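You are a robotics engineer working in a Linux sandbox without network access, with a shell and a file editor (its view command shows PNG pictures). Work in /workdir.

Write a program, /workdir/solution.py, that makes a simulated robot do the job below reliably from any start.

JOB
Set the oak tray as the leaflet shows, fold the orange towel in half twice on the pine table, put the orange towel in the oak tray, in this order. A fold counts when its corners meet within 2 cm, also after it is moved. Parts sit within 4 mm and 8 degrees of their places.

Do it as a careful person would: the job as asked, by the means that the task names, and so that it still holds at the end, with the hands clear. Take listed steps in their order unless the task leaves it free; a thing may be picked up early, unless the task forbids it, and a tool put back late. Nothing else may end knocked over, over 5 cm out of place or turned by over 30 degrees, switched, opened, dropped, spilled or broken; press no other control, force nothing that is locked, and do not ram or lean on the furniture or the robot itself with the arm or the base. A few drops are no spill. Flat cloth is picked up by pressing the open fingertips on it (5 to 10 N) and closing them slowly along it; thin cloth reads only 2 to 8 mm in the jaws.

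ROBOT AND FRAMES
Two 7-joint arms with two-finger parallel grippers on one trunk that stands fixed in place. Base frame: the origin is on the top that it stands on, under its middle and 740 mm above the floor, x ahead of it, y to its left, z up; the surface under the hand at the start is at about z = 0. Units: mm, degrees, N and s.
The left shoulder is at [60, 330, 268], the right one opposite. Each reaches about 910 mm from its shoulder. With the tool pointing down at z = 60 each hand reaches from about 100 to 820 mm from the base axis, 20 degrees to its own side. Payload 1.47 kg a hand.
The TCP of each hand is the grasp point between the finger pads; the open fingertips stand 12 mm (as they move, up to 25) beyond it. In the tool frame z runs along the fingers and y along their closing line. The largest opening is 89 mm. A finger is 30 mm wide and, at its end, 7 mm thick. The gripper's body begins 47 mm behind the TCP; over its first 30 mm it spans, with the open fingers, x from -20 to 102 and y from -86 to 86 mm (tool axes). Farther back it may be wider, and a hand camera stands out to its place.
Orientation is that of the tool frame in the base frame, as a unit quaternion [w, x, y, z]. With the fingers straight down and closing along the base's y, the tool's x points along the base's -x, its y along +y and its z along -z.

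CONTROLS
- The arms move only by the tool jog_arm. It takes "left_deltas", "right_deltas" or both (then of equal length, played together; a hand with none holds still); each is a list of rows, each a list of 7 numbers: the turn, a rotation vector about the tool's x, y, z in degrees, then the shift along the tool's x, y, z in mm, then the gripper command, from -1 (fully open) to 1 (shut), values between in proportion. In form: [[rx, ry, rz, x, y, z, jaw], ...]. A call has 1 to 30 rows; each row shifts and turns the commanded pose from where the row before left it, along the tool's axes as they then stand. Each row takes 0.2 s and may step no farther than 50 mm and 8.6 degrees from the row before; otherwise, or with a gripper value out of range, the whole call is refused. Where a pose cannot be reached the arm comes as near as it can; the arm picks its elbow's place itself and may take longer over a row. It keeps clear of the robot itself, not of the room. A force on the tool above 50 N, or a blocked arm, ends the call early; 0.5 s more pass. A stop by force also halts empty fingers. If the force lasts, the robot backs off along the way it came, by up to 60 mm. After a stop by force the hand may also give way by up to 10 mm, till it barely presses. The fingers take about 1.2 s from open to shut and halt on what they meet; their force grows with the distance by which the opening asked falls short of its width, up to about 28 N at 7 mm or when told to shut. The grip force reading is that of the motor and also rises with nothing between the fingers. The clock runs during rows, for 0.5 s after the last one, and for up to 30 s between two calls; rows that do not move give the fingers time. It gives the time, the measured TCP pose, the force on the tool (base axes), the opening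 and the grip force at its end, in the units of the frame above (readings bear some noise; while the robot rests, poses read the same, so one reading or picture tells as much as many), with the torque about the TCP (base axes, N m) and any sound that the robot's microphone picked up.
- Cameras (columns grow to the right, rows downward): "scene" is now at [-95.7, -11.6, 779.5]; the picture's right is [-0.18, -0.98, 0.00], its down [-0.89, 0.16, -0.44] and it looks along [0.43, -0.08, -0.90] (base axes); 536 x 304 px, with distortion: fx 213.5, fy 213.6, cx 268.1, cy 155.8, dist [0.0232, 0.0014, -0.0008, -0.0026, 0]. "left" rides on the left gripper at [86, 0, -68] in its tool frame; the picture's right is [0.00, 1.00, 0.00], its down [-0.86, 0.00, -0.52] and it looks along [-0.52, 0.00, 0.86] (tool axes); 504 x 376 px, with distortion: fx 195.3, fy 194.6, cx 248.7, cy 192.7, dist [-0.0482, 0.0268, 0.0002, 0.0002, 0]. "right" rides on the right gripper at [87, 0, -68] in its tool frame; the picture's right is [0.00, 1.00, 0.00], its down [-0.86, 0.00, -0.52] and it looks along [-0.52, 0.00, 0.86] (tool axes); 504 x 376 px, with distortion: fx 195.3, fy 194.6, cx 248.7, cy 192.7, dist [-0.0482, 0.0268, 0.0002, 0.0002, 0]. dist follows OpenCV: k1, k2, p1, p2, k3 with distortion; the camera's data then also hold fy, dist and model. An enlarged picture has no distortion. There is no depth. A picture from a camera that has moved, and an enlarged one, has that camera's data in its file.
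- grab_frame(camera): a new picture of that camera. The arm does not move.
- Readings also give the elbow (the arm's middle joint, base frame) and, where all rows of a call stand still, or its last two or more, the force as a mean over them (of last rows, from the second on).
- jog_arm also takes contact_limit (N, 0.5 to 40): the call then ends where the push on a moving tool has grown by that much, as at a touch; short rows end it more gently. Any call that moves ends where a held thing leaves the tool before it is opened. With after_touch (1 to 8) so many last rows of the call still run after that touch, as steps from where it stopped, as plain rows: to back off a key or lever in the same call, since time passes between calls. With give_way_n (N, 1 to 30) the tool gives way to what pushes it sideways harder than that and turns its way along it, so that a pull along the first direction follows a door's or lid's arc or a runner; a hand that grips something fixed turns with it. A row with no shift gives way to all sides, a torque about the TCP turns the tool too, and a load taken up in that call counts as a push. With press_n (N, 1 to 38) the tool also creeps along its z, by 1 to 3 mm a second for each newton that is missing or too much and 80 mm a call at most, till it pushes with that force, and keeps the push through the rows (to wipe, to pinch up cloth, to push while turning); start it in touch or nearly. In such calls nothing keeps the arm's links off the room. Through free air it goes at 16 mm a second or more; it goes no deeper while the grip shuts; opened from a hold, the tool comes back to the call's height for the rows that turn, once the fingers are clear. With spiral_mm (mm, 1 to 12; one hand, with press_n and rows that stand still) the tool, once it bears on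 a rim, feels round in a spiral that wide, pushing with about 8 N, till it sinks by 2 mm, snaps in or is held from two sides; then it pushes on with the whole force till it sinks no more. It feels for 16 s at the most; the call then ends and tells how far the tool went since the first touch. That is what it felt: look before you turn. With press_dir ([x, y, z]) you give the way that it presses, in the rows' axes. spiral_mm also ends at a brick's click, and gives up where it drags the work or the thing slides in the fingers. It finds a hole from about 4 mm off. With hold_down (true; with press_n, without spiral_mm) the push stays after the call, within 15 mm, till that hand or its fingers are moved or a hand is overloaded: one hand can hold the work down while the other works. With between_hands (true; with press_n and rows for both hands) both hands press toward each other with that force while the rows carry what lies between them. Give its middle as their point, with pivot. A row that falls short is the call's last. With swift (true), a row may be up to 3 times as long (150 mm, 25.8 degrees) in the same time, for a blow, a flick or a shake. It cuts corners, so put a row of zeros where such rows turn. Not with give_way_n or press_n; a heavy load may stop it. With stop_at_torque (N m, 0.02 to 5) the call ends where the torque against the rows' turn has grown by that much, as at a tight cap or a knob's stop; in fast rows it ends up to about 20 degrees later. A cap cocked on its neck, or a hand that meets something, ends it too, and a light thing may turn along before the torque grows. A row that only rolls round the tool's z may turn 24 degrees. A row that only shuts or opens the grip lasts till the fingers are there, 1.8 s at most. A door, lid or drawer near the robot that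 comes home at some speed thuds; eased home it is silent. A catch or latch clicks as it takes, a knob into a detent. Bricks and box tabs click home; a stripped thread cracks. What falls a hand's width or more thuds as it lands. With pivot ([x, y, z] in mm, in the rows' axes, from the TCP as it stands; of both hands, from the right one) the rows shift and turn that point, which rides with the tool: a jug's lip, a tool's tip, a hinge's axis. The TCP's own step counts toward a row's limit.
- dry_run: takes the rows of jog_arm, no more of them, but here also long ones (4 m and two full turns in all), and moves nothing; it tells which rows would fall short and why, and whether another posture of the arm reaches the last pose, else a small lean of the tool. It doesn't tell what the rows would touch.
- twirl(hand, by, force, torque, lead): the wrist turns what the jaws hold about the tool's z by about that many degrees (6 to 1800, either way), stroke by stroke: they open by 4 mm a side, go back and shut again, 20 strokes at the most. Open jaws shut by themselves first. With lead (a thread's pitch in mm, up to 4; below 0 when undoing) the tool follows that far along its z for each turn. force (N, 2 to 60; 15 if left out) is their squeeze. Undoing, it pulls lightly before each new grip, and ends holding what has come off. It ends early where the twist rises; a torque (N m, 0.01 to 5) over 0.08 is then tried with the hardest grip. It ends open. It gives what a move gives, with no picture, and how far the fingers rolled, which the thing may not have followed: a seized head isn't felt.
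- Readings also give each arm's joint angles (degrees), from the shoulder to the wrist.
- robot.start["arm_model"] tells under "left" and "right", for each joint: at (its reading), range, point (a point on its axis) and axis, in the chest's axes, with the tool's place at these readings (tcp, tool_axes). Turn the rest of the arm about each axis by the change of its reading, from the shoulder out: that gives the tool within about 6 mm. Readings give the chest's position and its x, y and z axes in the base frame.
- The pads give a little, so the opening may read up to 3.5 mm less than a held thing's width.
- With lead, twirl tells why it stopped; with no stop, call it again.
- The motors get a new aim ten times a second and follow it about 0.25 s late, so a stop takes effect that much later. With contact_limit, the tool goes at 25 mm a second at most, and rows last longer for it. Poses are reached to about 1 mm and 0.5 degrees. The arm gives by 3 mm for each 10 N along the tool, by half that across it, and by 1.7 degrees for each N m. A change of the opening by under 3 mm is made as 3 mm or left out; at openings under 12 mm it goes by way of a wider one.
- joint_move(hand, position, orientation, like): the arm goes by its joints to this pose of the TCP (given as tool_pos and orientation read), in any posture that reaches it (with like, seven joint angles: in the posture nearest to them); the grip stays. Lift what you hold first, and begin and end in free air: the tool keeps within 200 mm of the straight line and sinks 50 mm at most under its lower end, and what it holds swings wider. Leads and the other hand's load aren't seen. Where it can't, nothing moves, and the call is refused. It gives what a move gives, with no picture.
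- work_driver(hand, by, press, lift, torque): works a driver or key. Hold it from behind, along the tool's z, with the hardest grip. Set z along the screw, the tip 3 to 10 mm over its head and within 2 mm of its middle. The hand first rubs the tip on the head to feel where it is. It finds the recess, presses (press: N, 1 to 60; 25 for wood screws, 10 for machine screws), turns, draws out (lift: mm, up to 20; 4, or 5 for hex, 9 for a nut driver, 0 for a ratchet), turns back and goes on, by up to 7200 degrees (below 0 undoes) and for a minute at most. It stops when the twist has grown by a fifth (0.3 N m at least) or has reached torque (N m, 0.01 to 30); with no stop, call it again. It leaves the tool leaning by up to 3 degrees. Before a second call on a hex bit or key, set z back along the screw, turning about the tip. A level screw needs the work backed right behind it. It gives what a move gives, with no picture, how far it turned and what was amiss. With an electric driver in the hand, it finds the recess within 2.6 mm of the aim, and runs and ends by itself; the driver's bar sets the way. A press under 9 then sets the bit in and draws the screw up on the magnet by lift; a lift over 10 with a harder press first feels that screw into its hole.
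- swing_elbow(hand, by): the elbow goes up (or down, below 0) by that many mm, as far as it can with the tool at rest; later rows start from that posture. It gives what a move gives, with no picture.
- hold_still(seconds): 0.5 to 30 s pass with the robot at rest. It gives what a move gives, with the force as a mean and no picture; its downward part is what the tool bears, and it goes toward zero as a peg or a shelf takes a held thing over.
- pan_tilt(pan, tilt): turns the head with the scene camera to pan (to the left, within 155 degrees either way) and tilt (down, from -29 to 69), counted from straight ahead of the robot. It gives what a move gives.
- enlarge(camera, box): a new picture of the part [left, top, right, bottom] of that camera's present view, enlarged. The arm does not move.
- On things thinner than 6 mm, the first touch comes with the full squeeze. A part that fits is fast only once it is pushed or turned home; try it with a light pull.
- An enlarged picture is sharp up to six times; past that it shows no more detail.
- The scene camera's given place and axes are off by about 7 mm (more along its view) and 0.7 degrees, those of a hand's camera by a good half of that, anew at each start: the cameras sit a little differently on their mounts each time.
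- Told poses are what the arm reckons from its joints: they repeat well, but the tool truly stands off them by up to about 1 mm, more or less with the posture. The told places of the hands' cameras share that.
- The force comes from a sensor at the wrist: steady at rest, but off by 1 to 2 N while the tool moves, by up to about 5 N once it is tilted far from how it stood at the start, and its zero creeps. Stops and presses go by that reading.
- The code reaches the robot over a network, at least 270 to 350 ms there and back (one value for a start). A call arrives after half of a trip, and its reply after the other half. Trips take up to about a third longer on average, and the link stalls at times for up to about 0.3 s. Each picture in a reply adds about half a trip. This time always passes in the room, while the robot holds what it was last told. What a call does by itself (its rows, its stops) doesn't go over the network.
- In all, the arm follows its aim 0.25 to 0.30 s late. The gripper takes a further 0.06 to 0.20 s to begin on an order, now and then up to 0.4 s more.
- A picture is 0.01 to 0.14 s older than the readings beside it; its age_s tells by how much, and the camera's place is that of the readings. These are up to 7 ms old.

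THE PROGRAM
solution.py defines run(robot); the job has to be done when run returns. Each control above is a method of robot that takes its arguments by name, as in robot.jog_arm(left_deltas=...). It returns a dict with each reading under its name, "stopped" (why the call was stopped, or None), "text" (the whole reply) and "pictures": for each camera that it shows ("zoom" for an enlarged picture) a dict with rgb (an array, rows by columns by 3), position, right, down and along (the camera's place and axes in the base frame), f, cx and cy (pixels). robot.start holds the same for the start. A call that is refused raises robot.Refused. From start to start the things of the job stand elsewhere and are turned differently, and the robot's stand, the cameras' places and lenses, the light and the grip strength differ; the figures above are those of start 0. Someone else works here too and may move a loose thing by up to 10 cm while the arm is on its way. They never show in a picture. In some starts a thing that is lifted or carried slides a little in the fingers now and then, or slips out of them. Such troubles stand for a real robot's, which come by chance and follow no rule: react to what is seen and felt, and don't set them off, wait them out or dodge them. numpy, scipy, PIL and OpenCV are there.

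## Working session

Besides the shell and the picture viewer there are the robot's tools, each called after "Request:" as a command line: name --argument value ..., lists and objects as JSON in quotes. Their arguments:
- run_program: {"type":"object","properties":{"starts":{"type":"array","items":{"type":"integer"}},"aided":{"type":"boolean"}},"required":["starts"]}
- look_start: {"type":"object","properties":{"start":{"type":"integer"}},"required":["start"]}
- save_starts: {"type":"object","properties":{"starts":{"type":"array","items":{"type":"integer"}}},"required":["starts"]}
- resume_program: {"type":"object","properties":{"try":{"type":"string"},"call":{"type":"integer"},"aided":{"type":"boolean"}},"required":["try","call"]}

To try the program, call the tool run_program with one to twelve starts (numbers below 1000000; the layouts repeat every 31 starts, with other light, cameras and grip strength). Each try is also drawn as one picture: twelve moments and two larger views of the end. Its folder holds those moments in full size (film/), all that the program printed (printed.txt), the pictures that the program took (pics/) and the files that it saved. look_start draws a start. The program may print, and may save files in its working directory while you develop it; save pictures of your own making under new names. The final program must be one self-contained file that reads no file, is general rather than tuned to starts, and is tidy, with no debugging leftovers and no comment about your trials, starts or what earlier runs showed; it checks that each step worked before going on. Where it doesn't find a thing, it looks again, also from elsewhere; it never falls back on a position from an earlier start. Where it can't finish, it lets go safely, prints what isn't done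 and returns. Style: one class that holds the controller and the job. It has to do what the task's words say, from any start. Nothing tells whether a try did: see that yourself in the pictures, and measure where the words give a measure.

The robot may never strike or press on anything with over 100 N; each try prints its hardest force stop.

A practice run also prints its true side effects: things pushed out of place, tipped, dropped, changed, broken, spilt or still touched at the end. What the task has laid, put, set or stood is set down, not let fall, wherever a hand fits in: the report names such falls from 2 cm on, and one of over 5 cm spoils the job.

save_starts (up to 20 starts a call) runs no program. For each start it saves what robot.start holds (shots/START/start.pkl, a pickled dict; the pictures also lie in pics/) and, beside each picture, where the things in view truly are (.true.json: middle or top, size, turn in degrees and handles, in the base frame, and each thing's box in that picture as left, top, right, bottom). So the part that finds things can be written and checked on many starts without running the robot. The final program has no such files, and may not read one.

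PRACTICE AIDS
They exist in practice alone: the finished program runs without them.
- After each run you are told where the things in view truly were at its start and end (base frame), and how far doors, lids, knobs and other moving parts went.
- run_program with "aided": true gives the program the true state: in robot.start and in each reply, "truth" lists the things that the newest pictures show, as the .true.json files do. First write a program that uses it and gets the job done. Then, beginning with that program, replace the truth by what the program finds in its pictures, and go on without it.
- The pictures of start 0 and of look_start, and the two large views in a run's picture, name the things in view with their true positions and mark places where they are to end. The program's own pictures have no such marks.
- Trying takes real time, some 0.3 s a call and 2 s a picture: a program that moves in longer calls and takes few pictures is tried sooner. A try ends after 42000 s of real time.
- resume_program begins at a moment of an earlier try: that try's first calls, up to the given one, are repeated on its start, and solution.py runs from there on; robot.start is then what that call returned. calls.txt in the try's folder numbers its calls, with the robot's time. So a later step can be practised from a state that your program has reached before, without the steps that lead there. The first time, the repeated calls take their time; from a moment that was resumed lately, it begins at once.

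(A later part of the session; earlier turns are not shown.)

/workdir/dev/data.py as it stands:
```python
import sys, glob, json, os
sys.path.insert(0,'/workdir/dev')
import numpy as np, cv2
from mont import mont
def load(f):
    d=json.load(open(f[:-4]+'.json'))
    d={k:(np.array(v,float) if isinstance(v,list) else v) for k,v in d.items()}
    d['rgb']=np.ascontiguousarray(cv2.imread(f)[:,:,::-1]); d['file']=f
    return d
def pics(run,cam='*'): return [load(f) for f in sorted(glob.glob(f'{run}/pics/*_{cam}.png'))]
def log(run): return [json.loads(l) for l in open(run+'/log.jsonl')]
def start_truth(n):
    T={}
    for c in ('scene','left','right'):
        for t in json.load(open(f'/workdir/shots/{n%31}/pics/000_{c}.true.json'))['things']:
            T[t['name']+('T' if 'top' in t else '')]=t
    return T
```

```bash
cd /workdir && cat dev/m_x_pinch.py; echo ------; cat dev/m_x.py; echo -----; cat dev/m_t.py; echo -----; cat dev/trace.py; cat dev/mk.sh dev/x.sh dev/xv.sh dev/xs.sh dev/tw.sh
```

```text
_S['max']=6
def rel(j,tag,cam='scene'):
    if cam: j.look(cam)
    k=_corners()[_S['order']]; say('RESULT',tag,int(max(norm(a-b) for a in k for b in k)),int(max(norm((a-b)[:2]) for a in k for b in k)),(k-k.mean(0)).round().astype(int),k.mean(0).astype(int))
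def zoom(j,p,r=170):
    v=j.look('scene'); c=v.project(np.array(p,float)); s=r*213/norm(p-v.pose[0]); j.call('enlarge',camera='scene',box=np.int32(np.clip(np.r_[c-s,c+s],0,[535,303]*2)).tolist())
def draw2(j,end):
    return [spot([x,j.lane()+V['Y']+d],attitude(-90,l,0),z) for x,d,z,l in ((660,40,280,32),(775,25,255,40),(778,15,50,40),(690,5,20,32),(end,0,10,22))]
def jaws(along,lean,rise): return rot(UP*along)@rot(LEFT*-rise)@attitude(0,lean,90)
def tips_at(p,axes): return np.array(p,float)-25*axes[:,2],axes
def ways(j,P):
    G=jaws(*V['G']); B=placed(j.where['tray'],BAY_MIDDLE)*[1,1,0]; al=wrap(bearing(j.where['tray'][1][:,1])+45,180)-45; E=B+rot(UP*al)@[84,-27,0]; d=toward(al-18)
    way=[tips_at(P+d,G) for d in ([0,-V['e'],90],[0,-V['e'],V['z']],[0,0,V['z']])]
    A=lambda t,al:attitude(al+70*t,40+25*t,al+90-20*t)
    carry=[tips_at(P+[-25,0,80],A(.3,0)),tips_at(P+[-110,10,190],A(.75,0)),tips_at(P+[-190,10,310],A(1,0))]
    lay=[tips_at(E-s*d+z*UP,A(t,al)) for s,z,t in ((235,310,1),(235,240,1),(165,190,.85),(70,112,.5),(20,55,.2),(0,26,0))]
    return way,carry,lay
def mend(j):
    if j.where['leaflet'][0][0]>250:
        j.where['leaflet']=np.array([172.,-58,0]),np.eye(3); j.where['board']=np.array([362.,-173,0]),rot(UP*-4)
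        for a in j.arms.values(): a.leaflet=a.leaflet+[-120,63,0]
@guarded
def run(robot):
    j=boot(robot); mend(j); y=j.lane(); o=j.see_towel(195,8); k=_corners(); _S['order']=sorted(range(4),key=lambda i:(k[i,1]>k[:,1].mean(),k[i,2]*(1 if k[i,1]<k[:,1].mean() else -1)))
    say('strip',k[_S['order'][0]]-k[_S['order'][1]],k[_S['order'][3]]-k[_S['order'][2]])
    frame,(length,breadth)=o.frame(90); across=frame[0],frame[1]@rot(UP*-90); h='left'
    mid=o.section(across,.1*breadth,.8*breadth).mean(); far=-o.section(frame,-30,30)[0]
    pose=spot(placed(across,[far-V['d'],mid,10]),attitude(bearing(across[1][:,0])),0); path=draw2(j,V['end']); say('aim',within(across,pose[0])[1]-within(across,k.mean(0))[1])
    snap=lambda d=V['d']:(j.close_up(h,placed(j.pose(h),[d,0,14]),42),say('w',j.width(h),j.last['left_gripper_force']))
    def gather(g):
        a=j.jaw(h); j.opening[h]=g; j.call('jog_arm',left_deltas=[[0]*6+[float(x)] for x in np.r_[[a]*5,np.linspace(a,j.jaw(h),7)]],press_n=V['F'])
    j.opening[h]=V['W']; j.ready(h,[raised(pose,90),pose,*path]); j.move(h,raised(pose,11),step=30); gather(V['g1']); snap()
    if 'g' in V: j.move(h,raised(pose,11)); j.grip([h],V['g']); snap()
    j.move(h,raised(pose,25),step=15); j.move('left',raised(j.pose('left'),170),*path[:2],step=25); snap(); j.move('left',*path[2:],step=25); snap()
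    j.grip(['left'],40); p,a=j.pose('left'); j.move('left',(p-50*a[:,2]-8*AHEAD,a),(at(p,170),a),step=25)
    o=Outline(j.look_down('left',np.array([620,y+60,0]),200),12,j.bare_table()); rel(j,'fold2',0)
    if V.get('stop'): return
    tip=min(o.tips(),key=lambda t:norm(t[0]-[720,y,0]))[0]; frame,(length,b)=o.frame(0)
    nose=placed(frame,[-length-6,0,0]); a=attitude(0); path=[spot(nose+d*AHEAD,a,z) for d,z in ((-20,90),(-20,-3),(80,-3))]
    j.opening['left']=70; j.ready('left',path); j.move('left',path[1],step=25)
    way,carry,lay=ways(j,np.array([V['x'],tip[1]+V['e']+5,0])); G=way[0][1]
    j.opening['right']=V['w']; j.ready('right',[tips_at([690,tip[1]-30,140],G)]+way+carry,least=-10)
    for _ in range(9):
        by=V['out']-tip[0]; say('tip',tip,_corners()[_S['order'][2]])
        if by<2: break
        nose=nose+max(.6*by,4)*AHEAD; j.move('left',spot(nose,a,-3),step=8)
        o=Outline([j.look('right')],14,j.bare_table()); tip=min(o.tips(),key=lambda t:norm(t[0]-[780,y,0]))[0]
    rel(j,'pushed',0); j.move('left',spot(nose-15*AHEAD,a,0)); j.park('left')
    way,carry,lay=ways(j,np.array([V['x'],tip[1]+V['e'],0]))
    j.move('right',way[0]); j.move('right',*way[1:],contact_limit=6); j.look('right')
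    j.call('jog_arm',right_deltas=[[0,0,0,*((23-V['z'])/5*UP@G).tolist(),float(x)] for x in np.linspace(j.jaw('right'),.1,5)]); j.opening['right']=40
    p,a=j.pose('right'); j.move('right',(p-V['back']*AHEAD,a),step=6); j.grip(['right'],0); j.look('right'); rel(j,'gripped',0)
    if j.width('right')<5: return
    j.move('right',*carry,step=25); rel(j,'hang',0)
    j.ready('right',lay,sway=60,least=-10); j.move('right',*lay[1:],step=20); rel(j,'laid'); zoom(j,j.pose('right')[0]-80*AHEAD)
    j.grip(['right'],30); p,a=j.pose('right'); j.move('right',(p+[18,-24,20],a),(p+[25,-50,150],a),step=15)
    W=j.look_down('right',placed(j.where['tray'],BAY_MIDDLE),200); Outline(W,22,norm(Outline.SPOTS-j.where['tray'][0])<260,.72); rel(j,'end',0)
------
_S['max']=6
def rel(j,tag,cam='scene'):
    if cam: j.look(cam)
    k=_corners()[_S['order']]; say('RESULT',tag,int(max(norm(a-b) for a in k for b in k)),int(max(norm((a-b)[:2]) for a in k for b in k)),(k-k.mean(0)).round().astype(int),k.mean(0).astype(int))
def zoom(j,p,r=170):
    v=j.look('scene'); c=v.project(np.array(p,float)); s=r*213/norm(p-v.pose[0]); j.call('enlarge',camera='scene',box=np.int32(np.clip(np.r_[c-s,c+s],0,[535,303]*2)).tolist())
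def draw2(j,end):
    return [spot([x,j.lane()+V['Y']+d],attitude(-90,l,0),z) for x,d,z,l in ((660,40,280,32),(775,25,255,40),(778,15,50,40),(690,5,20,32),(end,0,10,22))]
def jaws(along,lean,rise): return rot(UP*along)@rot(LEFT*-rise)@attitude(0,lean,90)
def tips_at(p,axes): return np.array(p,float)-25*axes[:,2],axes
def ways(j,P):
    G=jaws(*V['G']); B=placed(j.where['tray'],BAY_MIDDLE)*[1,1,0]; al=wrap(bearing(j.where['tray'][1][:,1])+45,180)-45; E=B+rot(UP*al)@[84,-27,0]; d=toward(al-18)
    way=[tips_at(P+d,G) for d in ([0,-V['e'],90],[0,-V['e'],V['z']],[0,0,V['z']])]
    A=lambda t,al:attitude(al+70*t,40+25*t,al+90-20*t)
    carry=[tips_at(P+[-25,0,80],A(.3,0)),tips_at(P+[-110,10,190],A(.75,0)),tips_at(P+[-190,10,310],A(1,0))]
    lay=[tips_at(E-s*d+z*UP,A(t,al)) for s,z,t in ((235,310,1),(235,240,1),(165,190,.85),(70,112,.5),(20,55,.2),(0,26,0))]
    return way,carry,lay
def mend(j):
    if j.where['leaflet'][0][0]>250:
        j.where['leaflet']=np.array([172.,-58,0]),np.eye(3); j.where['board']=np.array([362.,-173,0]),rot(UP*-4)
        for a in j.arms.values(): a.leaflet=a.leaflet+[-120,63,0]
@guarded
def run(robot):
    j=boot(robot); mend(j); y=j.lane(); o=j.see_towel(195,8); k=_corners(); O=_S['order']=sorted(range(4),key=lambda i:(k[i,1]>k[:,1].mean(),k[i,2]*(1 if k[i,1]<k[:,1].mean() else -1)))
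    frame,(length,breadth)=o.frame(90); h='left'; pivot=placed(frame,[-110,breadth,0])
    arc=lambda t,z,d=0:spot(pivot+255*toward(90-t)+d*toward(-t),attitude(-t),z)
    j.opening[h]=80; j.ready(h,[arc(0,90,-30),arc(0,-6,-30),arc(35,-6)]); j.move(h,arc(0,-6,-30),step=25); j.move(h,*[arc(t,-6,-12) for t in (0,8,16,24)],step=10); t=24
    for _ in range(8):
        j.look('scene'); k=_corners()[O]; by=V['out']-k[2:,0].mean()
        if by<2: break
        t+=max(by*.7,3)/5; j.move(h,arc(t,-6,-12),step=8)
    j.move(h,arc(t,0,-35),arc(t,150,-35)); say('strip',k.astype(int))
    A,C=k[2:].mean(0),k[:2].mean(0); u=unit(at(A-C,0)); out=bearing(u)-90; G=attitude(0,45,-90); P=np.array([V['x'],A[1]-V['e'],0])
    way=[tips_at(P+d,G) for d in ([0,V['e']+5,90],[0,V['e']+5,V['z']],[0,0,V['z']])]
    S=P-V['back']*AHEAD; g=(S-A)@u; E=at(C,0)+at(S-A,0)-2*g*u; M=(S+E)/2; R=norm(S-M); say('g',g,R,out)
    turn=[tips_at(M+(S-M)*np.cos(np.radians(a))*f+UP*(14+R*f*np.sin(np.radians(a))),rot(toward(out)*(l))@attitude(out*s,-out*s,out)) for a,f,l,s in ((30,.9,-35,.4),(60,.88,-20,.8),(90,.93,-5,1),(120,.93,0,1),(150,.95,5,1),(170,1,10,1),(180,1,10,1))]
    j.opening[h]=V['w']; j.ready(h,way+turn,least=-10); j.move(h,*way[1:],contact_limit=6); j.look(h)
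    j.call('jog_arm',left_deltas=[[0,0,0,*((23-V['z'])/5*UP@G).tolist(),float(x)] for x in np.linspace(j.jaw(h),.1,5)]); j.opening[h]=40
    p,a=j.pose(h); j.move(h,(p-V['back']*AHEAD,a),step=6); j.grip([h],0); j.look(h)
    for part in (turn[:3],turn[3:5],turn[5:]): j.move(h,*part,step=20); zoom(j,M-60*u+50*UP)
    rel(j,'held',0); j.grip([h],30); p,a=j.pose(h); j.move(h,(p-25*u+10*UP,a),(p-30*u+120*UP,a),step=15)
    o=Outline(j.look_down('left',at(M-100*u,0)-60*AHEAD,200),12,j.bare_table()); rel(j,'fold2',0)
-----
_S['max']=6
def fine(j,tag,*more):
    k=_corners(); 
    if tag[-1]=='1':
        P=[(0,3),(1,2)]; P.sort(key=lambda p:k[p[0],1]); far=_S['far']
        say('RESULT',tag,*[(k[a]-k[b])*(1 if a in far else -1) for a,b in P],*more)
    else: say('RESULT',tag,max(norm(a-b) for a in k for b in k),(k-k.mean(0)*[1,1,0])[_S['order']].round().astype(int),*more)
_lv=Job.leave
def _lw(self,hands,width):
    if _S.get('tag'): self.look('scene'); fine(self,'held'+_S.pop('tag'))
    _lv(self,hands,width)
Job.leave=_lw
@guarded
def run(robot):
    j = Job(robot); clear_table(j); say('CLEARED'); y=j.lane()
    for cycle in range(2):
        j.B1,j.B2=8*cycle,0
        try:
            o=j.spread(); k=_corners(); far=np.argsort(k[:,0])[2:].tolist(); _S['far']=far; _S['order']=sorted(range(4),key=lambda i:(k[i,1]>k[:,1].mean(),i in far)); say('FLAT')
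            _S['tag']='1'; j.fold_lengthwise(o)
            o=j.see_towel(195,8); f,(l,b)=o.frame(90); fine(j,'fold1',np.ptp(o.section(f,-l,-.6*l)),np.ptp(o.section(f,.6*l,l)))
            _S['tag']='2'; j.fold_across(o); j.cloth=np.array([[570,y+100,0]])
            o=j.see_towel(100,12,200); fine(j,'fold2')
            j.lay_in_tray(o)
            V=j.look_down('right',placed(j.where['tray'],BAY_MIDDLE),200); Outline(V,15,norm(Outline.SPOTS-j.where['tray'][0])<260,.72)
            fine(j,'end',within(j.where['tray'],_S['truth']['orange towel']['corners'])[:,:2].astype(int)-BAY_MIDDLE[:2])
            if not cycle: j.out_of_tray(); j.cloth=np.array([[570,y+100,0]])
        except Setback:
            _S['tag']=''; j.put_towel_down()
-----


# ---- dev-only tracing
import json, time, pickle, os, traceback
_N={'yellow':'yellow miniature','pink':'pink miniature','teal':'teal miniature','crock':'stoneware crock','cork':'wide cork','dish':'china dish','soap':'olive soap tablet','tray':'oak tray','board':'toiletries board','leaflet':'oak tray leaflet'}
_S={'job':None,'truth':{},'n':0,'depth':0}
def _f(a):
    if isinstance(a,tuple) and len(a)==2 and getattr(a[1],'shape',0)==(3,3): return f"({_f(a[0])} y{bearing(a[1][:,0]):.0f} t{angle_between(a[1][:,2],UP):.0f})"
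    if isinstance(a,np.ndarray): return '['+','.join(_f(x) for x in a)+']' if a.size<13 else '..'
    if isinstance(a,(list,tuple)): return '['+','.join(_f(x) for x in a)+']' if len(a)<8 else '..'
    if isinstance(a,dict): return '{'+','.join(f'{k}:{_f(x)}' for k,x in a.items())+'}'
    if isinstance(a,(float,np.floating)): return ('%.2f'%a if abs(a)<1 else '%.1f'%a if abs(a)<30 else '%.0f'%a).replace('0.','.',int(abs(a)<1))
    return str(a) if isinstance(a,(str,int,bool,np.bool_,np.integer,type(None))) else '_'
def say(*a):
    with open('say.txt','a') as f: print(f"#{_S['n']}",*map(_f,a),file=f)
def _err(name,pose):
    t=_S['truth'].get(_N[name])
    return t and ('err',(pose[0]-t['centre'])[:2+(name in PARTS)].round(1),'' if SHAPES[name].round else wrap(bearing(pose[1][:,0])-t['yaw'],90),t['tilt'])
def towel(tag=''):
    t=_S['truth'].get('orange towel')
    if t: k=np.array(t['own_corners']); say('TOWEL',tag,k.astype(int),t['lies_open'],'top',int(t['top_z']),'d',[int(norm(k[i]-k[j])) for i,j in ((0,1),(1,2),(2,3),(3,0),(0,2),(1,3))]); return k
_call=Job.call
def _logged(self,name,**kw):
    _S['job']=self
    try: r=_call(self,name,**kw)
    except self.robot.Refused as e: _S['n']+=1; say('REFUSED',name,str(e)[:200]); raise
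    _S['n']+=1
    _S['truth'].update({t['name']:t for t in r.get('truth',[]) if 'top' not in t})
    with open('log.jsonl','a') as f: f.write(json.dumps({'call':name,'n':_S['n'],'camera':kw.get('camera'),'mount':self.mount,**{k:v for k,v in r.items() if k not in ('pictures','text')}},default=lambda a:a.tolist())+'\n')
    pickle.dump((_S['n'],dict({k:v for k,v in self.__dict__.items() if k not in ('robot','last','arms','lens')},cloth=np.int16(self.cloth[::3]),sheet=np.float32(self.arms['left'].leaflet))),open('states.pkl','ab'))
    extra=[l[:130] for l in r['text'].split('\n') if not l.startswith(('time_s','left_','right_','chest','head pan','taken','hardest','stops so')) and 'joints allow' not in l and 'times; it' not in l and 'as much as was asked' not in l]
    if extra: say('TEXT',name,extra)
    if 'contact_limit' in kw and r['stopped'] or 'press_n' in kw: h='left' if 'left_deltas' in kw else 'right'; say('touch',h[0],str(r[h+'_tool_pos']),r[h+'_force'])
    return r
Job.call=_logged
def _wrap(owner,name,after):
    fn=owner[name] if isinstance(owner,dict) else getattr(owner,name,None)
    if fn is None: return
    def w(*a,**k):
        _S['depth']+=isinstance(owner,dict)
        try: r=fn(*a,**k)
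        finally: _S['depth']-=isinstance(owner,dict)
        if not _S['depth']: after(r,*a)
        return r
    owner.__setitem__(name,w) if isinstance(owner,dict) else setattr(owner,name,w)
_name=lambda sh:[k for k,v in SHAPES.items() if v is sh][0]
def _draw(tag,sh,views,pose):
    v=views[-1]; im=v.rgb[:,:,::-1].copy(); im[v.clear==0]=im[v.clear==0]//4*3+np.uint8([60,0,0])
    for q in v.project(sh.outline(pose,v.pose[0],120)[0]): cv2.circle(im,tuple(int(x) for x in q*16),20,(0,0,255),-1,cv2.LINE_AA,4)
    cv2.imwrite(f"o{_S['n']:03d}_{tag}_{_name(sh)}.jpg",im)
for _k in ('search','locate'): _wrap(globals(),_k,lambda r,n,v,*a:(say('search' if len(v)>1 else 'refine',n,r[0],r[1],*(_err(n,r[1]) or ())),_draw('search',SHAPES[n],v,r[1])))
_wrap(globals(),'refine',lambda r,sh,v,p,*a:(say('refine',_name(sh),r[0],r[1][0]-p[0],angle_between(r[1][1][:,2],p[1][:,2]),*(_err(_name(sh),r[1]) or ())),_draw('refine',sh,v,r[1])))
_wrap(globals(),'colour_vote',lambda r,c,v,p:len(p)==1 and r.mean()<.2 and say('vote',r.mean(),p.mean(1)[0]))
_wrap(globals(),'calibrate',lambda r,v:say('calib',r))
_wrap(Job,'choose',lambda r,s,n,*a:say('choose',n,r[0],compose(s.where[n],r[1]),r[2],compose(r[3],r[1])))
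_wrap(Job,'grip',lambda r,s,hs,w:w==0 and say('grip',*[(h[0],s.width(h),s.last[h+'_gripper_force']) for h in hs]))
_wrap(Job,'seated',lambda r,s,n:say('seated',n,r,compose(inverse(s.seat(n)),s.where[n])))
_wrap(Job,'inspect_tray',lambda r,s:say('tray',s.where['tray'],*(_err('tray',s.where['tray']) or ())))
_ready=Job.ready
def _r(self,hand,path,sway=150,**k):
    room,p=self.plan(hand,path,sway)
    if room<6: say('TIGHT',hand,room,path[0])
    _ready(self,hand,path,sway,**k)
Job.ready=_r
_init=Setback.__init__
def _sb(self,m):
    say('SETBACK',m[:110]); _init(self,m); _S[m]=_S.get(m,0)+1
    if _S[m]>_S.get('max',2): raise RuntimeError('dev stop')
Setback.__init__=_sb
def save(j,tag): pickle.dump({k:v for k,v in j.__dict__.items() if k in ('mount','where','opening')},open(f"state_{tag}.pkl",'wb')); say('SAVED',tag)
def guarded(main):
    def run(robot):
        try: main(robot)
        except Setback: pass
        except Exception: say('CRASH '+traceback.format_exc()[-500:] if 'dev stop' not in traceback.format_exc()[-12:] else 'DEV STOP')
    return run
def boot(robot):
    import base64,zlib
    robot.start['pictures']={h:robot.grab_frame(camera=h)['pictures'][h] for h in SIDE}; _S['n']+=2
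    for h in SIDE: open('log.jsonl','a').write(json.dumps({'call':'grab_frame','n':1+(h=='right'),'camera':h,**{k:v for k,v in robot.start.items() if k.startswith(('left_','right_'))}})+'\n')
    j=Job(robot); j.look('scene')
    if _STATE:
        st=pickle.loads(zlib.decompress(base64.b64decode(_STATE)))
        for a in j.arms.values(): a.leaflet=st['sheet']
        j.__dict__.update(st)
    else:
        for n,full in _N.items():
            t=_S['truth'].get(full)
            if t: j.where[n]=(np.array(t['centre'])*[1,1,n in PARTS],rot(UP*(t['yaw']-90*(n in('board','leaflet')))))
    return j
def _corners():
    t=_S['truth'].get('orange towel'); return np.array(t['own_corners']) if t else np.zeros((4,3))
_oi=Outline.__init__
def _o(self,views,height,*a,**k):
    _oi(self,views,height,*a,**k); K=_corners(); lo=np.r_[self.points.min(0)[:2]-25]; hi=self.points.max(0)[:2]+25
    G=np.stack(np.meshgrid(np.arange(hi[0],lo[0],-1.),np.arange(hi[1],lo[1],-1.),float(height),indexing='ij'),-1)[:,:,0]
    im=sample(views[-1].rgb,views[-1].project(G))[:,:,::-1].copy(); P=lambda p:np.int32((hi-p[...,:2])[...,::-1])
    cv2.polylines(im,[P(self.points)],True,(255,0,0),1)
    for i,c in enumerate(K): cv2.circle(im,tuple(P(c).tolist()),2,(0,160,0),-1); cv2.putText(im,str(i),tuple((P(c)+[3,-3]).tolist()),0,.4,(0,120,0),1)
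    for p,d,an in self.tips(): cv2.line(im,tuple(P(p).tolist()),tuple(P(p+15*toward(d)).tolist()),(255,255,255),1)
    cv2.imwrite(f"c{_S['n']:03d}.jpg",im); f,h=self.frame(90)
    say('outline',int(self.area/100),2*h,f[0][:2],bearing(f[1][:,0]),'tips',[(int(an),int(norm(K[:,:2]-p[:2]).argmin()),(K[norm(K[:,:2]-p[:2]).argmin()]-p)[:2]@rot(UP*d)[:2,:2]) for p,d,an in self.tips()[:4]]); towel()
Outline.__init__=_o
def _tl(r,views):
    K=_corners(); say('tail',r[0],r[1],'err',r[0]-K[K[:,2].argmin()]); v=views[-1]; im=v.rgb[:,:,::-1].copy(); cv2.polylines(im,[cloth_patch(v.redness()*v.clear,.56)[1]],True,(255,0,0),1)
    cv2.circle(im,tuple(np.int32(v.project(r[0])).tolist()),3,(0,255,0),1); cv2.imwrite(f"t{_S['n']:03d}.jpg",im)
_wrap(globals(),'lowest_corner',_tl)
_wrap(Job,'take_diagonal',lambda r,s,*a:towel('caught %d'%r))
def clear_table(j):
    j.survey(); j.level_camera(); T=_S['truth']
    for n in PARTS[:4]:
        if j.where[n][0][0]>372 and j.where[n][0][1]>j.lane()-50: j.set_part(n)
    j.park('right')
#!/bin/bash
# mk.sh MAIN [RUN N] : dev build = src + trace + main (+ the job's state at my call number N of RUN, for boot())
cd /workdir; rm -f tmp/v.png; cat src/[0-8]*.py dev/trace.py dev/$1.py > solution.py
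python3 - $2 $3 >> solution.py <<'P'
import sys,pickle,zlib,base64
st=None
if len(sys.argv)>2:
    f=open(f'runs/{sys.argv[1]}/states.pkl','rb')
    while True:
        try: n,s=pickle.load(f)
        except EOFError: break
        if n>int(sys.argv[2]): break
    st=base64.b64encode(zlib.compress(pickle.dumps(s)))
print('_STATE=',st)
P
python3 -m py_compile solution.py
#!/bin/bash
# x.sh RUN N 'dict'
cd /workdir; dev/mk.sh m_x $1 $2; echo "V=$3" >> solution.py
#!/bin/bash
cd /workdir; dev/xs.sh; date; d=$(ls -d runs/* | tail -1); python3 dev/mont.py 4 .8 $(ls $d/pics/*.png | grep -v scene | tail -${1:-8})
#!/bin/bash
cd /workdir; d=$(ls -d runs/* | tail -1); grep -v -E "TOWEL|outline|touch" $d/say.txt | cut -c1-150
#!/bin/bash
# tw.sh RUN [starts] : towel lines
for d in /workdir/runs/$1_start${2:-*}; do echo "== ${d##*/}"; sed -n '/CLEARED/,$p' $d/say.txt | grep -vE "${3:-touch|CLEARED}" | cut -c1-${4:-150}; done
```

```bash
cd /workdir; cat dev/lib.py
```

```text
import sys, glob, json, pickle, time
sys.path.insert(0,'/workdir/dev')
from data import *
open('/workdir/tmp/all.py','w').write(''.join(open(_f).read() for _f in sorted(glob.glob('/workdir/src/[0-9]*.py'))))
exec(compile(open('/workdir/tmp/all.py').read(),'/workdir/tmp/all.py','exec'))
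np.set_printoptions(precision=1,suppress=True,linewidth=200)
NAMES={'yellow':'yellow miniature','pink':'pink miniature','teal':'teal miniature','crock':'stoneware crock','cork':'wide cork','dish':'china dish','soap':'olive soap tablet','tray':'oak tray','board':'toiletries board','leaflet':'oak tray leaflet'}
CAM=(np.array([86.5,0,-68]),np.array([[0,1,0],[-.856,0,-.517],[-.517,0,.856]]).T)
def view(p,x,full=None,width=88.8):
    q=full or p; tool=compose((q['position'],np.c_[q['right'],q['down'],q['along']]),inverse(CAM))
    return View(p,x,[placed(tool,k) for k in hand_pieces(width)])
def draw(v,items,crop=None,size=250):
    im=v.rgb[:,:,::-1].copy(); im[v.clear==0]=im[v.clear==0]//2+np.uint8([100,0,0]); o=np.zeros(2); k=1
    if crop is not None:
        c=v.project(crop[0]); r=norm(v.project(crop[0]+crop[1]*v.pose[1][:,0])-c); k=size/2/r; o=c-r
        im=cv2.warpAffine(im,np.array([[k,0,-k*o[0]],[0,k,-k*o[1]]]),(size,size),flags=cv2.INTER_CUBIC)
    for sh,pose in items:
        for q in (v.project(sh.outline(pose,v.pose[0],70)[0])-o)*k: cv2.circle(im,tuple(np.int32(q*16)),14,(0,0,255),-1,cv2.LINE_AA,4)
    return im
class Run:
    def __init__(s,d):
        s.d=d if d.startswith('runs') else 'runs/'+d; s.log={r['n']:r for r in log(s.d)}
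        fs=[f for f in sorted(glob.glob(s.d+'/pics/*.png')) if not f.split('/')[-1].startswith('000_')]
        ns=[n for n,r in s.log.items() if r['call'] in ('grab_frame','enlarge')]
        s.files=dict(zip(ns,fs))
    def state(s,n): return [r for k,r in s.log.items() if k<=n and 'left_tool_pos' in r][-1]
    def pose(s,n,h):
        r=s.state(n); w,*v=r[h+'_orientation']; return np.array(r[h+'_tool_pos']),Rotation.from_quat([*v,w]).as_matrix()
    def view(s,n,mount=None):
        c=s.log[n]['camera']; m=np.array(s.log[max(s.log)]['mount'][c]) if mount is None else mount
        return View(load(s.files[n]),m,[placed(s.pose(n,c),k) for k in hand_pieces(s.state(n)[c+'_width'])] if c!='scene' else [])
    def truth(s,n,name):
        return [t for k,r in s.log.items() if k<=n for t in r.get('truth',[]) if t['name']==NAMES.get(name,name) and 'top' not in t][-1]
def states(R):
    f=open(R.d+'/states.pkl','rb'); S={}
    while True:
        try: n,s=pickle.load(f); S[n]=s
        except EOFError: return S
def cases(pattern,kind='search',names=PARTS,last=260):
    import re
    for d in sorted(glob.glob('runs/'+pattern)):
        R=Run(d); S=states(R); seen=set()
        for l in open(d+'/say.txt'):
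            m=re.match(r'#(\d+) '+kind+r' (\w+)',l)
            if m and 24<int(m[1])<last and m[2] in names and R.log[int(m[1])]['call']=='enlarge':
                n,name=int(m[1]),m[2]; t=R.truth(n,name); key=(name,*t['centre'],len(S[n]['set']))
                if key in seen: continue
                seen.add(key); vs=[R.view(k) for k in [k for k in R.files if k<=n][-2 if kind=='search' else -1:]]
                for p in S[n]['set']*(name=='tray')+list(S[n]['held'][:1] if S[n]['held'] else ()):
                    for v in vs[-1:] if S[n]['held'] and p==S[n]['held'][0] else vs: v.hide(placed(S[n]['where'][p],SHAPES[p].points))
                yield d[5:],n,name,vs,t
class Fake:
    Refused=KeyError
    def __init__(s): s.start=pickle.load(open('/workdir/shots/0/start.pkl','rb'))
def job_at(R,n):
    j=Job(Fake()); st=states(R)[n]; j.__dict__.update(st); j.last=R.state(n)
    for a in j.arms.values(): a.leaflet=st['sheet']
    return j
def rectify(v,pose,xs,ys,z):
    G=np.stack(np.meshgrid(xs,ys,float(z),indexing='ij'),-1)[:,:,0]; return sample(v.rgb,v.project(placed(pose,G)))[:,:,::-1].copy()
```

```bash
cd /workdir && cat src/5_tray.py
```

```text
    # ------------------------------------------------------------ setting the tray

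    def seat(self, name):
        """The pose in which a part is to end."""
        if name in self.HOLDER:
            holder = self.where[self.HOLDER[name]]
            return holder[0] + self.SEAT_HEIGHT[name] * UP, rot(UP * bearing(holder[1][:, 0]))
        height = TRAY_FLOOR + SHAPES[name].rest_height(np.eye(3))
        return compose(self.where["tray"], (at(WELLS[name], height), np.eye(3)))

    def seated(self, name):
        off, turn = compose(inverse(self.seat(name)), self.where[name])
        aligned = SHAPES[name].round or abs(wrap(bearing(turn[:, 0]), 180)) < 6
        centred = norm(off[:2]) < (3 if name == "soap" else 5)
        down = abs(off[2]) < (4 if name in ("crock", "cork", "dish") else 10)
        return centred and aligned and down and angle_between(turn[:, 2], UP) < 7

    def holds(self, name, pitches):
        """Ways to take a part: the tool's pose in the part's frame, and the part's width between the fingers."""
        shape, axes = SHAPES[name], self.where[name][1]
        level = bearing(axes[2]) if shape.round else 0
        for yaw, pitch in itertools.product(range(0, 360, 15 if shape.round else 90), pitches):
            tool = attitude(level + yaw) @ rot(LEFT * pitch)
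            width = np.ptp(shape.points @ tool[:, 1])
            if width < 65 and abs(axes[2] @ tool[:, 1]) < (0.45 if axes[2, 2] > 0.7 else 0.2):
                yield (self.GRIP_HEIGHT[name] * UP - (tip_length(width) - 6) * tool[:, 2], tool), width

    def route(self, grasp, target):
        """Over a part, down to it, up over everything, across and down."""
        return [(at(grasp[0] - 50 * grasp[1][:, 2], 160), grasp[1]), (grasp[0] - 50 * grasp[1][:, 2], grasp[1]), grasp,
                (at(grasp[0], 150), grasp[1]), (at(target[0], 150), target[1]), target]

    def choose(self, name, hands, pitches, goals):
        """The hand, hold and goal with the most room for the fingers and the arm at both ends."""
        options = []
        for hold, width in self.holds(name, pitches):
            grasp = compose(self.where[name], hold)
            gap = min(self.clearance(placed(grasp, hand_cloud(w)), [name]) for w in (width, width + 16))
            options.append((min(gap, 10) - abs(wrap(split(grasp[1])[0] - 20)) / 90, gap, hold, width, grasp))
        trials = []
        for merit, gap, hold, width, grasp in sorted(options, key=lambda option: -option[0])[:8]:
            ranked, cloud = [], hand_cloud(width + 12)
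            for goal in goals:
                target = compose(goal, hold)
                end_gap = self.clearance(placed(target, cloud), [name, self.HOLDER.get(name)])
                turn = norm(rotvec(target[1] @ grasp[1].T))
                ranked.append((merit + min(end_gap, 10) - turn / 120, min(gap, end_gap), hold, width, grasp, goal))
            trials += sorted(ranked, key=lambda trial: -trial[0])[:8]
        best = None
        for _, gap, hold, width, grasp, goal in sorted(trials, key=lambda trial: -trial[0]):
            for hand in hands:
                if best is None or min(3 * gap, 8) > best[0]:
                    room = min(self.plan(hand, self.route(grasp, compose(goal, hold)))[0], 3 * gap, 8)
                    if best is None or room > best[0]:
                        best = room, hand, hold, width, goal
        if best is None or best[0] < -6:
            raise Setback(f"there is no room to take the {name}")
        return best[1:]

    def fetch(self, name, hand, hold, width, goal):
        """Takes a part and brings it over its goal, no higher than the things in its way call for."""
        route = self.route(compose(self.where[name], hold), compose(goal, hold))
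        self.park(other(hand))
        self.opening[hand] = width + 16
        self.ready(hand, route)
        for stage, care in zip(route[1:3], ({}, {"contact_limit": 5})):
            if not self.still_there(hand, name):
                raise Setback(f"the {name} has moved")
            if self.move(hand, stage, **care):
                raise Setback(f"the fingers met something on the way to the {name}")
        self.grip([hand], 0)
        if abs(self.width(hand) + 0.5 - width) > 5:
            raise Setback(f"the jaws did not get the {name}")
        self.held = name, hand, hold
        cloud = np.r_[hand_cloud(width), within(hold, SHAPES[name].points)]
        for height in range(int(max(route[2][0][2], route[5][0][2])) + 30, 200, 10):
            way = [(at(position, height), axes) for position, axes in route[3:5]]
            poses = tracks({hand: coordinates(hand, way[0])}, {hand: way[1:]}, 15, 8)[hand]
            if self.clearance(np.concatenate([placed(pose, cloud) for pose in poses]), [name]) > 30:
                break
        self.move(hand, *way, step=30)

    def let_go(self, hand, extra=12):
        self.held = None
        self.grip([hand], self.width(hand) + extra)
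        self.rise(hand, 160)
        self.opening[hand] = FULL_OPEN

    def free_spots(self, name):
        """Spots on the table that the right hand can reach, the clearest first."""
        spots = [p for p in box(range(420, 640, 20), range(-200, 240, 20), [5]) if norm((p - SHOULDER["right"])[:2]) < 660]
        spots.sort(key=lambda p: norm(p - [440, np.clip(self.where[name][0][1], 0, 160), 0]))
        return sorted(spots, key=lambda p: -min(self.clearance(p + ring(0, 25), [name], table=False), 20))

    def set_down(self, spot):
        """Lowers the held part onto the table, turned as it is."""
        name, hand, hold = self.held
        axes = self.where[name][1]
        target = compose((at(spot, SHAPES[name].rest_height(axes)), axes), hold)
        if norm((self.pose(hand)[0] - target[0])[:2]) > 20:
            self.rise(hand, 150)
            self.ready(hand, [(at(target[0], 150), target[1]), target])
        self.move(hand, raised(target, 25), step=30)
        self.move(hand, raised(target, -6), contact_limit=3, step=3)
        self.let_go(hand, 20)

    def stand_up(self, name):
        """Stands a part upright on a free spot of the table, where the right hand can take it."""
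        height = SHAPES[name].rest_height(np.eye(3))
        goals = [(at(spot, height), axes) for spot in self.free_spots(name)[:12:2] for axes in turned(45)]
        pitches = (0,) if self.where[name][1][2, 2] > 0.7 else (-65, -45, -35, 35, 45, 65)
        hand, hold, width, goal = self.choose(name, ("right", "left"), pitches, goals)
        self.fetch(name, hand, hold, width, goal)
        self.set_down(goal[0])

    def insert(self, name):
        """Takes an upright part and lowers it into its place, trying spots round about while it lands on a rim."""
        goals = [compose(self.seat(name), (np.zeros(3), axes)) for axes in turned(30 if SHAPES[name].round else 180)]
        hand, hold, width, goal = self.choose(name, ["right"], [0], goals)
        over_seat = compose(inverse(self.seat(name)), compose(goal, hold))
        self.fetch(name, hand, hold, width, goal)
        if not self.still_there(hand, self.HOLDER.get(name, "tray")):
            self.inspect_tray()
        target = compose(self.seat(name), over_seat)
        self.move(hand, (at(target[0], self.pose(hand)[0][2]), target[1]), raised(target, 32), step=25)
        for radius, angle in [(0, 0), *itertools.product((3, 6), range(0, 360, 60))]:
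            aim = target[0] + radius * toward(angle + 10 * radius), target[1]
            if radius:
                lifted = raised(self.pose(hand), 15)
                self.move(hand, lifted, (at(aim[0], lifted[0][2]), aim[1]), step=8)
            self.move(hand, raised(aim, -3), contact_limit=3, step=2.5)
            if self.pose(hand)[0][2] - target[0][2] > 4:
                self.press(hand, 8)
            if name in self.HOLDER or self.pose(hand)[0][2] - target[0][2] < 9.5:
                self.let_go(hand)
                self.where[name] = compose(aim, inverse(hold))
                return
        raise Setback(f"the {name} does not go in")

    def press_cork(self, hand):
        """Pushes the cork home with the shut fingertips, no harder than it takes."""
        position = self.where["cork"][0]
        home = spot(position, attitude(20), self.seat("crock")[0][2] + self.SEAT_HEIGHT["cork"] + 10.5)
        self.opening[hand] = 8
        self.ready(hand, [raised(home, 70), home])
        self.move(hand, raised(home, 16), step=25)
        self.move(hand, raised(home, -3), contact_limit=3, step=2.5)
        for force in (12, 24, 36):
            self.press(hand, force)
            if self.pose(hand)[0][2] < home[0][2] + 1:
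                break
        self.rise(hand, 150)
        self.opening[hand] = FULL_OPEN

    def level_camera(self):
        """The tray lies on the table, so the height at which it is seen is an error of the right camera's mount."""
        views = self.inspect("tray")
        seen = np.array([placed(fit_wells(view, self.where["tray"], WELLS.values(), True), at(WELLS["teal"], 0))
                         for view in views])
        errors = seen - at(seen.mean(0), 0)
        self.mount["right"][:3] -= np.mean([error @ view.told[1] for error, view in zip(errors, views)], 0)

    def inspect_tray(self):
        """Measures the tray, finely by its empty wells. The parts set in it go along if it has been moved."""
        before = self.where["tray"]
        views = self.inspect("tray")
        level = at(self.where["tray"][0], 0), self.where["tray"][1]
        wells = [well for name, well in WELLS.items() if name not in self.set]
        first, second = (fit_wells(view, level, wells, False) if wells else level for view in views)
        self.where["tray"] = (first[0] + second[0]) / 2, rot(rotvec(second[1] @ first[1].T) / 2) @ first[1]
        if norm(self.where["tray"][0] - before[0]) > 8:
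            for name in self.set:
                self.where[name] = compose(self.where["tray"], compose(inverse(before), self.where[name]))
        return views

    def check_tray(self):
        """Whether all parts show in their places; those that don't are to be set anew."""
        views = self.inspect_tray()
        for view in views:
            view.clear[:] = 1
        for name in set(self.set) - set(self.HOLDER.values()):
            points = placed(self.where[name], 0.9 * SHAPES[name].points)
            if colour_vote(SHAPES[name].colour, views, points[None]).mean() < 0.1:
                self.set.remove(name)
        return len(self.set) == len(PARTS)

    def make_room(self, name):
        """Measures the loose parts near a part anew, and moves one away that is close beside it."""
        gaps = {near: norm(self.where[near][0] - self.where[name][0]) for near in PARTS if near not in (name, *self.set)}
        for near in sorted(gaps, key=gaps.get)[:3]:
            if gaps[near] < 160:
                self.inspect(near)
            if norm(self.where[near][0] - self.where[name][0]) < 60:
                return self.stand_up(near)

    def set_part(self, name):
        setbacks = pressed = 0
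        for attempt in range(14):
            try:
                if setbacks >= 2:
                    setbacks = 0
                    self.make_room(name)
                if name in WELLS and attempt == 0:
                    self.inspect_tray()
                self.inspect(name)
                if name in WELLS and attempt and not self.seated(name):
                    self.inspect_tray()
                off, turn = compose(inverse(self.seat(name)), self.where[name])
                in_mouth = name == "cork" and norm(off[:2]) < 5 and turn[2, 2] > 0.97
                if in_mouth and not (pressed and self.seated(name)):
                    pressed += 1
                    self.press_cork("right")
                elif self.seated(name):
                    return self.set.append(name)
                elif turn[2, 2] < 0.7 or norm((self.where[name][0] - SHOULDER["right"])[:2]) > 690:
                    self.stand_up(name)
                else:
                    self.insert(name)
            except Setback as setback:
                print(f"Trying again: {setback}")
                setbacks += 1
                self.free_hands()
        raise Setback(f"the {name} is not in its place")

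    def free_hands(self):
        for free in self.free_spots(self.held[0])[:40:5] if self.held else ():
            with contextlib.suppress(Setback):
                if self.held:
                    self.set_down(free)
        for hand in SIDE:
            if self.opening[hand] < FULL_OPEN:
                self.let_go(hand, 12 * (self.opening[hand] == 0))

    def set_tray(self):
        self.level_camera()
        for _ in range(3):
            for name in PARTS:
                if name not in self.set:
                    self.set_part(name)
            if self.check_tray():
                return
        raise Setback("the parts do not stay in their places")
```

```bash
cd /workdir && for d in runs/*; do n=$(ls $d/pics 2>/dev/null | wc -l); [ $n -gt 0 ] && echo -n "${d##*/}:$n "; done; echo; cat runs/065_start2/say.txt | cut -c1-220; ls runs/065_start2 runs/065_start2/pics | head -80; tail -1 runs/065_start2/log.jsonl | python3 -c "
import sys,json
r=json.loads(sys.stdin.read())
for t in r['truth']:
    if 'towel' in t['name'] or 'table' in t['name']: print(t)"
```

```text
041_start15:54 041_start16:98 041_start17:84 041_start18:98 041_start2:98 041_start23:152 041_start27:84 041_start29:144 041_start3:122 041_start4:112 042_start15:78 042_start16:112 042_start17:102 042_start18:112 042_start2:100 042_start27:116 042_start3:128 042_start4:112 043_start15:166 043_start16:260 043_start18:176 043_start2:216 043_start27:216 043_start29:280 043_start3:252 043_start4:224 044_start2:28 045_start2:36 046_start2:36 047_start2:18 048_start2:36 049_start2:18 050_start2:32 051_start2:32 052_start2:38 053_start2:26 054_start2:40 055_start2:24 056_start2:38 057_start2:16 058_start2:16 059_start2:30 060_start2:44 061_start2:28 062_start2:42 063_start2:28 064_start2:24 065_start2:48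 066_start2:48 067_start2:44 068_start2:44 069_start2:40 070_start2:16 071_start2:24 072_start2:48 
#7 outline 527 [395,151] [526,182] 89 tips [[95,0,[97,89]],[96,1,[95,-92]],[97,0,[-1.1,3.8]],[104,2,[-1.7,.46]]]
#7 TOWEL  [[584,377,3],[581,-17,3],[583,-14,17],[585,380,9]] .50 top 29 d [394,14,394,6,391,397]
#11 touch l [587.6, 178.1, 31.4] [-.70,2.0,6.3]
#12 grip [l,11.5,27.4]
#21 outline 276 [204,143] [635,71] 167 tips [[91,0,[88,88]],[98,2,[114,-133]],[112,3,[-3.5,2.3]],[114,2,[214,28.5]]]
#21 TOWEL  [[717,-4,11],[717,-11,4],[694,-19,3],[712,-15,19]] .26 top 40 d [9,24,24,14,28,16]
#21 RESULT fold2 28 27 [[7,1,-5],[-16,-7,-6],[2,-3,10],[7,8,2]] [710,-12,9]
#21 tip [712,-10.8,.00]
#25 TIGHT left 4.5 ([638,61,200] y67 t180)
#29 outline 282 [209,144] [664,69] 171 tips [[84,0,[83,93]],[96,2,[137,-118]],[113,1,[-.85,-2.3]],[114,2,[215,41]]]
#29 TOWEL  [[750,0,11],[750,-7,4],[728,-17,3],[746,-10,19]] .27 top 35 d [9,24,25,13,28,15]
#29 RESULT pushed 28 27 [[6,2,-5],[-16,-8,-6],[2,-2,10],[6,8,2]] [743,-8,9]
#29 tip [748,-7.8,.00]
#34 TIGHT left 4.5 ([638,61,200] y67 t180)
#39 outline 260 [193,148] [680,71] 173 tips [[94,2,[143,-105]],[100,1,[-1.3,-1.3]],[108,0,[-7.5,103]],[112,2,[217,28.6]]]
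#39 TOWEL  [[771,2,-7],[769,-5,-12],[750,-16,-2],[771,-9,6]] .26 top 27 d [8,24,23,17,28,18]
#39 RESULT pushed 28 27 [[4,2,-8],[-15,-9,2],[6,-2,10],[6,9,-3]] [765,-7,-3]
#40 tip [767,-5.1,.00]
#40 TIGHT right 4.0 ([763,-24.7,108] y-0 t134)
#41 gap 2.6
#45 grip [r,8.8,27.8]
#46 RESULT gripped 33 29 [[1,9,-10],[-17,-4,0],[11,-12,14],[4,7,-6]] [765,6,24]
#48 RESULT hang 33 25 [[5,12,-5],[-2,-12,-17],[-5,-9,16],[3,10,6]] [571,15,322]
#56 RESULT laid 57 42 [[-3,15,-2],[-14,-25,-25],[11,-3,22],[7,12,4]] [671,-309,33]
#64 outline 284 [204,146] [579,-268] 2.8 tips [[101,2,[126,-120]],[103,1,[85,82]],[108,2,[217,26.1]],[122,0,[-3.5,-.75]]]
#64 TOWEL  [[683,-316,12],[676,-311,9],[657,-334,9],[682,-324,16]] .27 top 39 d [9,29,27,9,31,15]
#64 RESULT end 31 31 [[2,10,-2],[-18,-13,-2],[8,-3,4],[8,5,0]] [674,-321,11]
runs/065_start2:
c007.jpg
c021.jpg
c029.jpg
c039.jpg
c064.jpg
calls.txt
film
film.png
log.jsonl
pics
printed.txt
say.txt
solution.py
states.pkl

runs/065_start2/pics:
482_left.json
482_left.png
483_left.json
483_left.png
484_right.json
484_right.png
485_scene.json
485_scene.png
487_left.json
487_left.png
489_left.json
489_left.png
501_left.json
501_left.png
503_left.json
503_left.png
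510_left.json
510_left.png
512_left.json
512_left.png
520_left.json
520_left.png
522_left.json
522_left.png
526_right.json
526_right.png
529_right.json
529_right.png
532_scene.json
532_scene.png
533_scene.json
533_scene.png
534_zoom.json
534_zoom.png
537_scene.json
537_scene.png
538_zoom.json
538_zoom.png
540_scene.json
540_scene.png
541_scene.json
541_scene.png
542_zoom.json
542_zoom.png
546_right.json
546_right.png
548_right.json
548_right.png
{'name': 'olive soap tablet', 'centre': [339.0, -282.0, 19.0], 'size': [34.0, 56.0, 22.0], 'yaw': 113.0, 'tilt': 0, 'foot_top_z': [8.0, 30.0]}
{'name': 'orange towel', 'centre': [578.0, -269.0, 20.0], 'corners': [[682.0, -324.0, 16.0], [674.0, -189.0, 18.0], [483.0, -203.0, 31.0], [484.0, -339.0, 24.0]], 'top_z': 39.0, 'own_corners': [[683.0, -316.0, 12.0], [676.0, -311.0, 9.0], [657.0, -334.0, 9.0], [682.0, -324.0, 16.0]], 'lies_open': 0.27}
{'name': 'pine table', 'top': [340.0, -110.0, 0.0], 'size': [1180.0, 780.0], 'yaw': -90.0}
```

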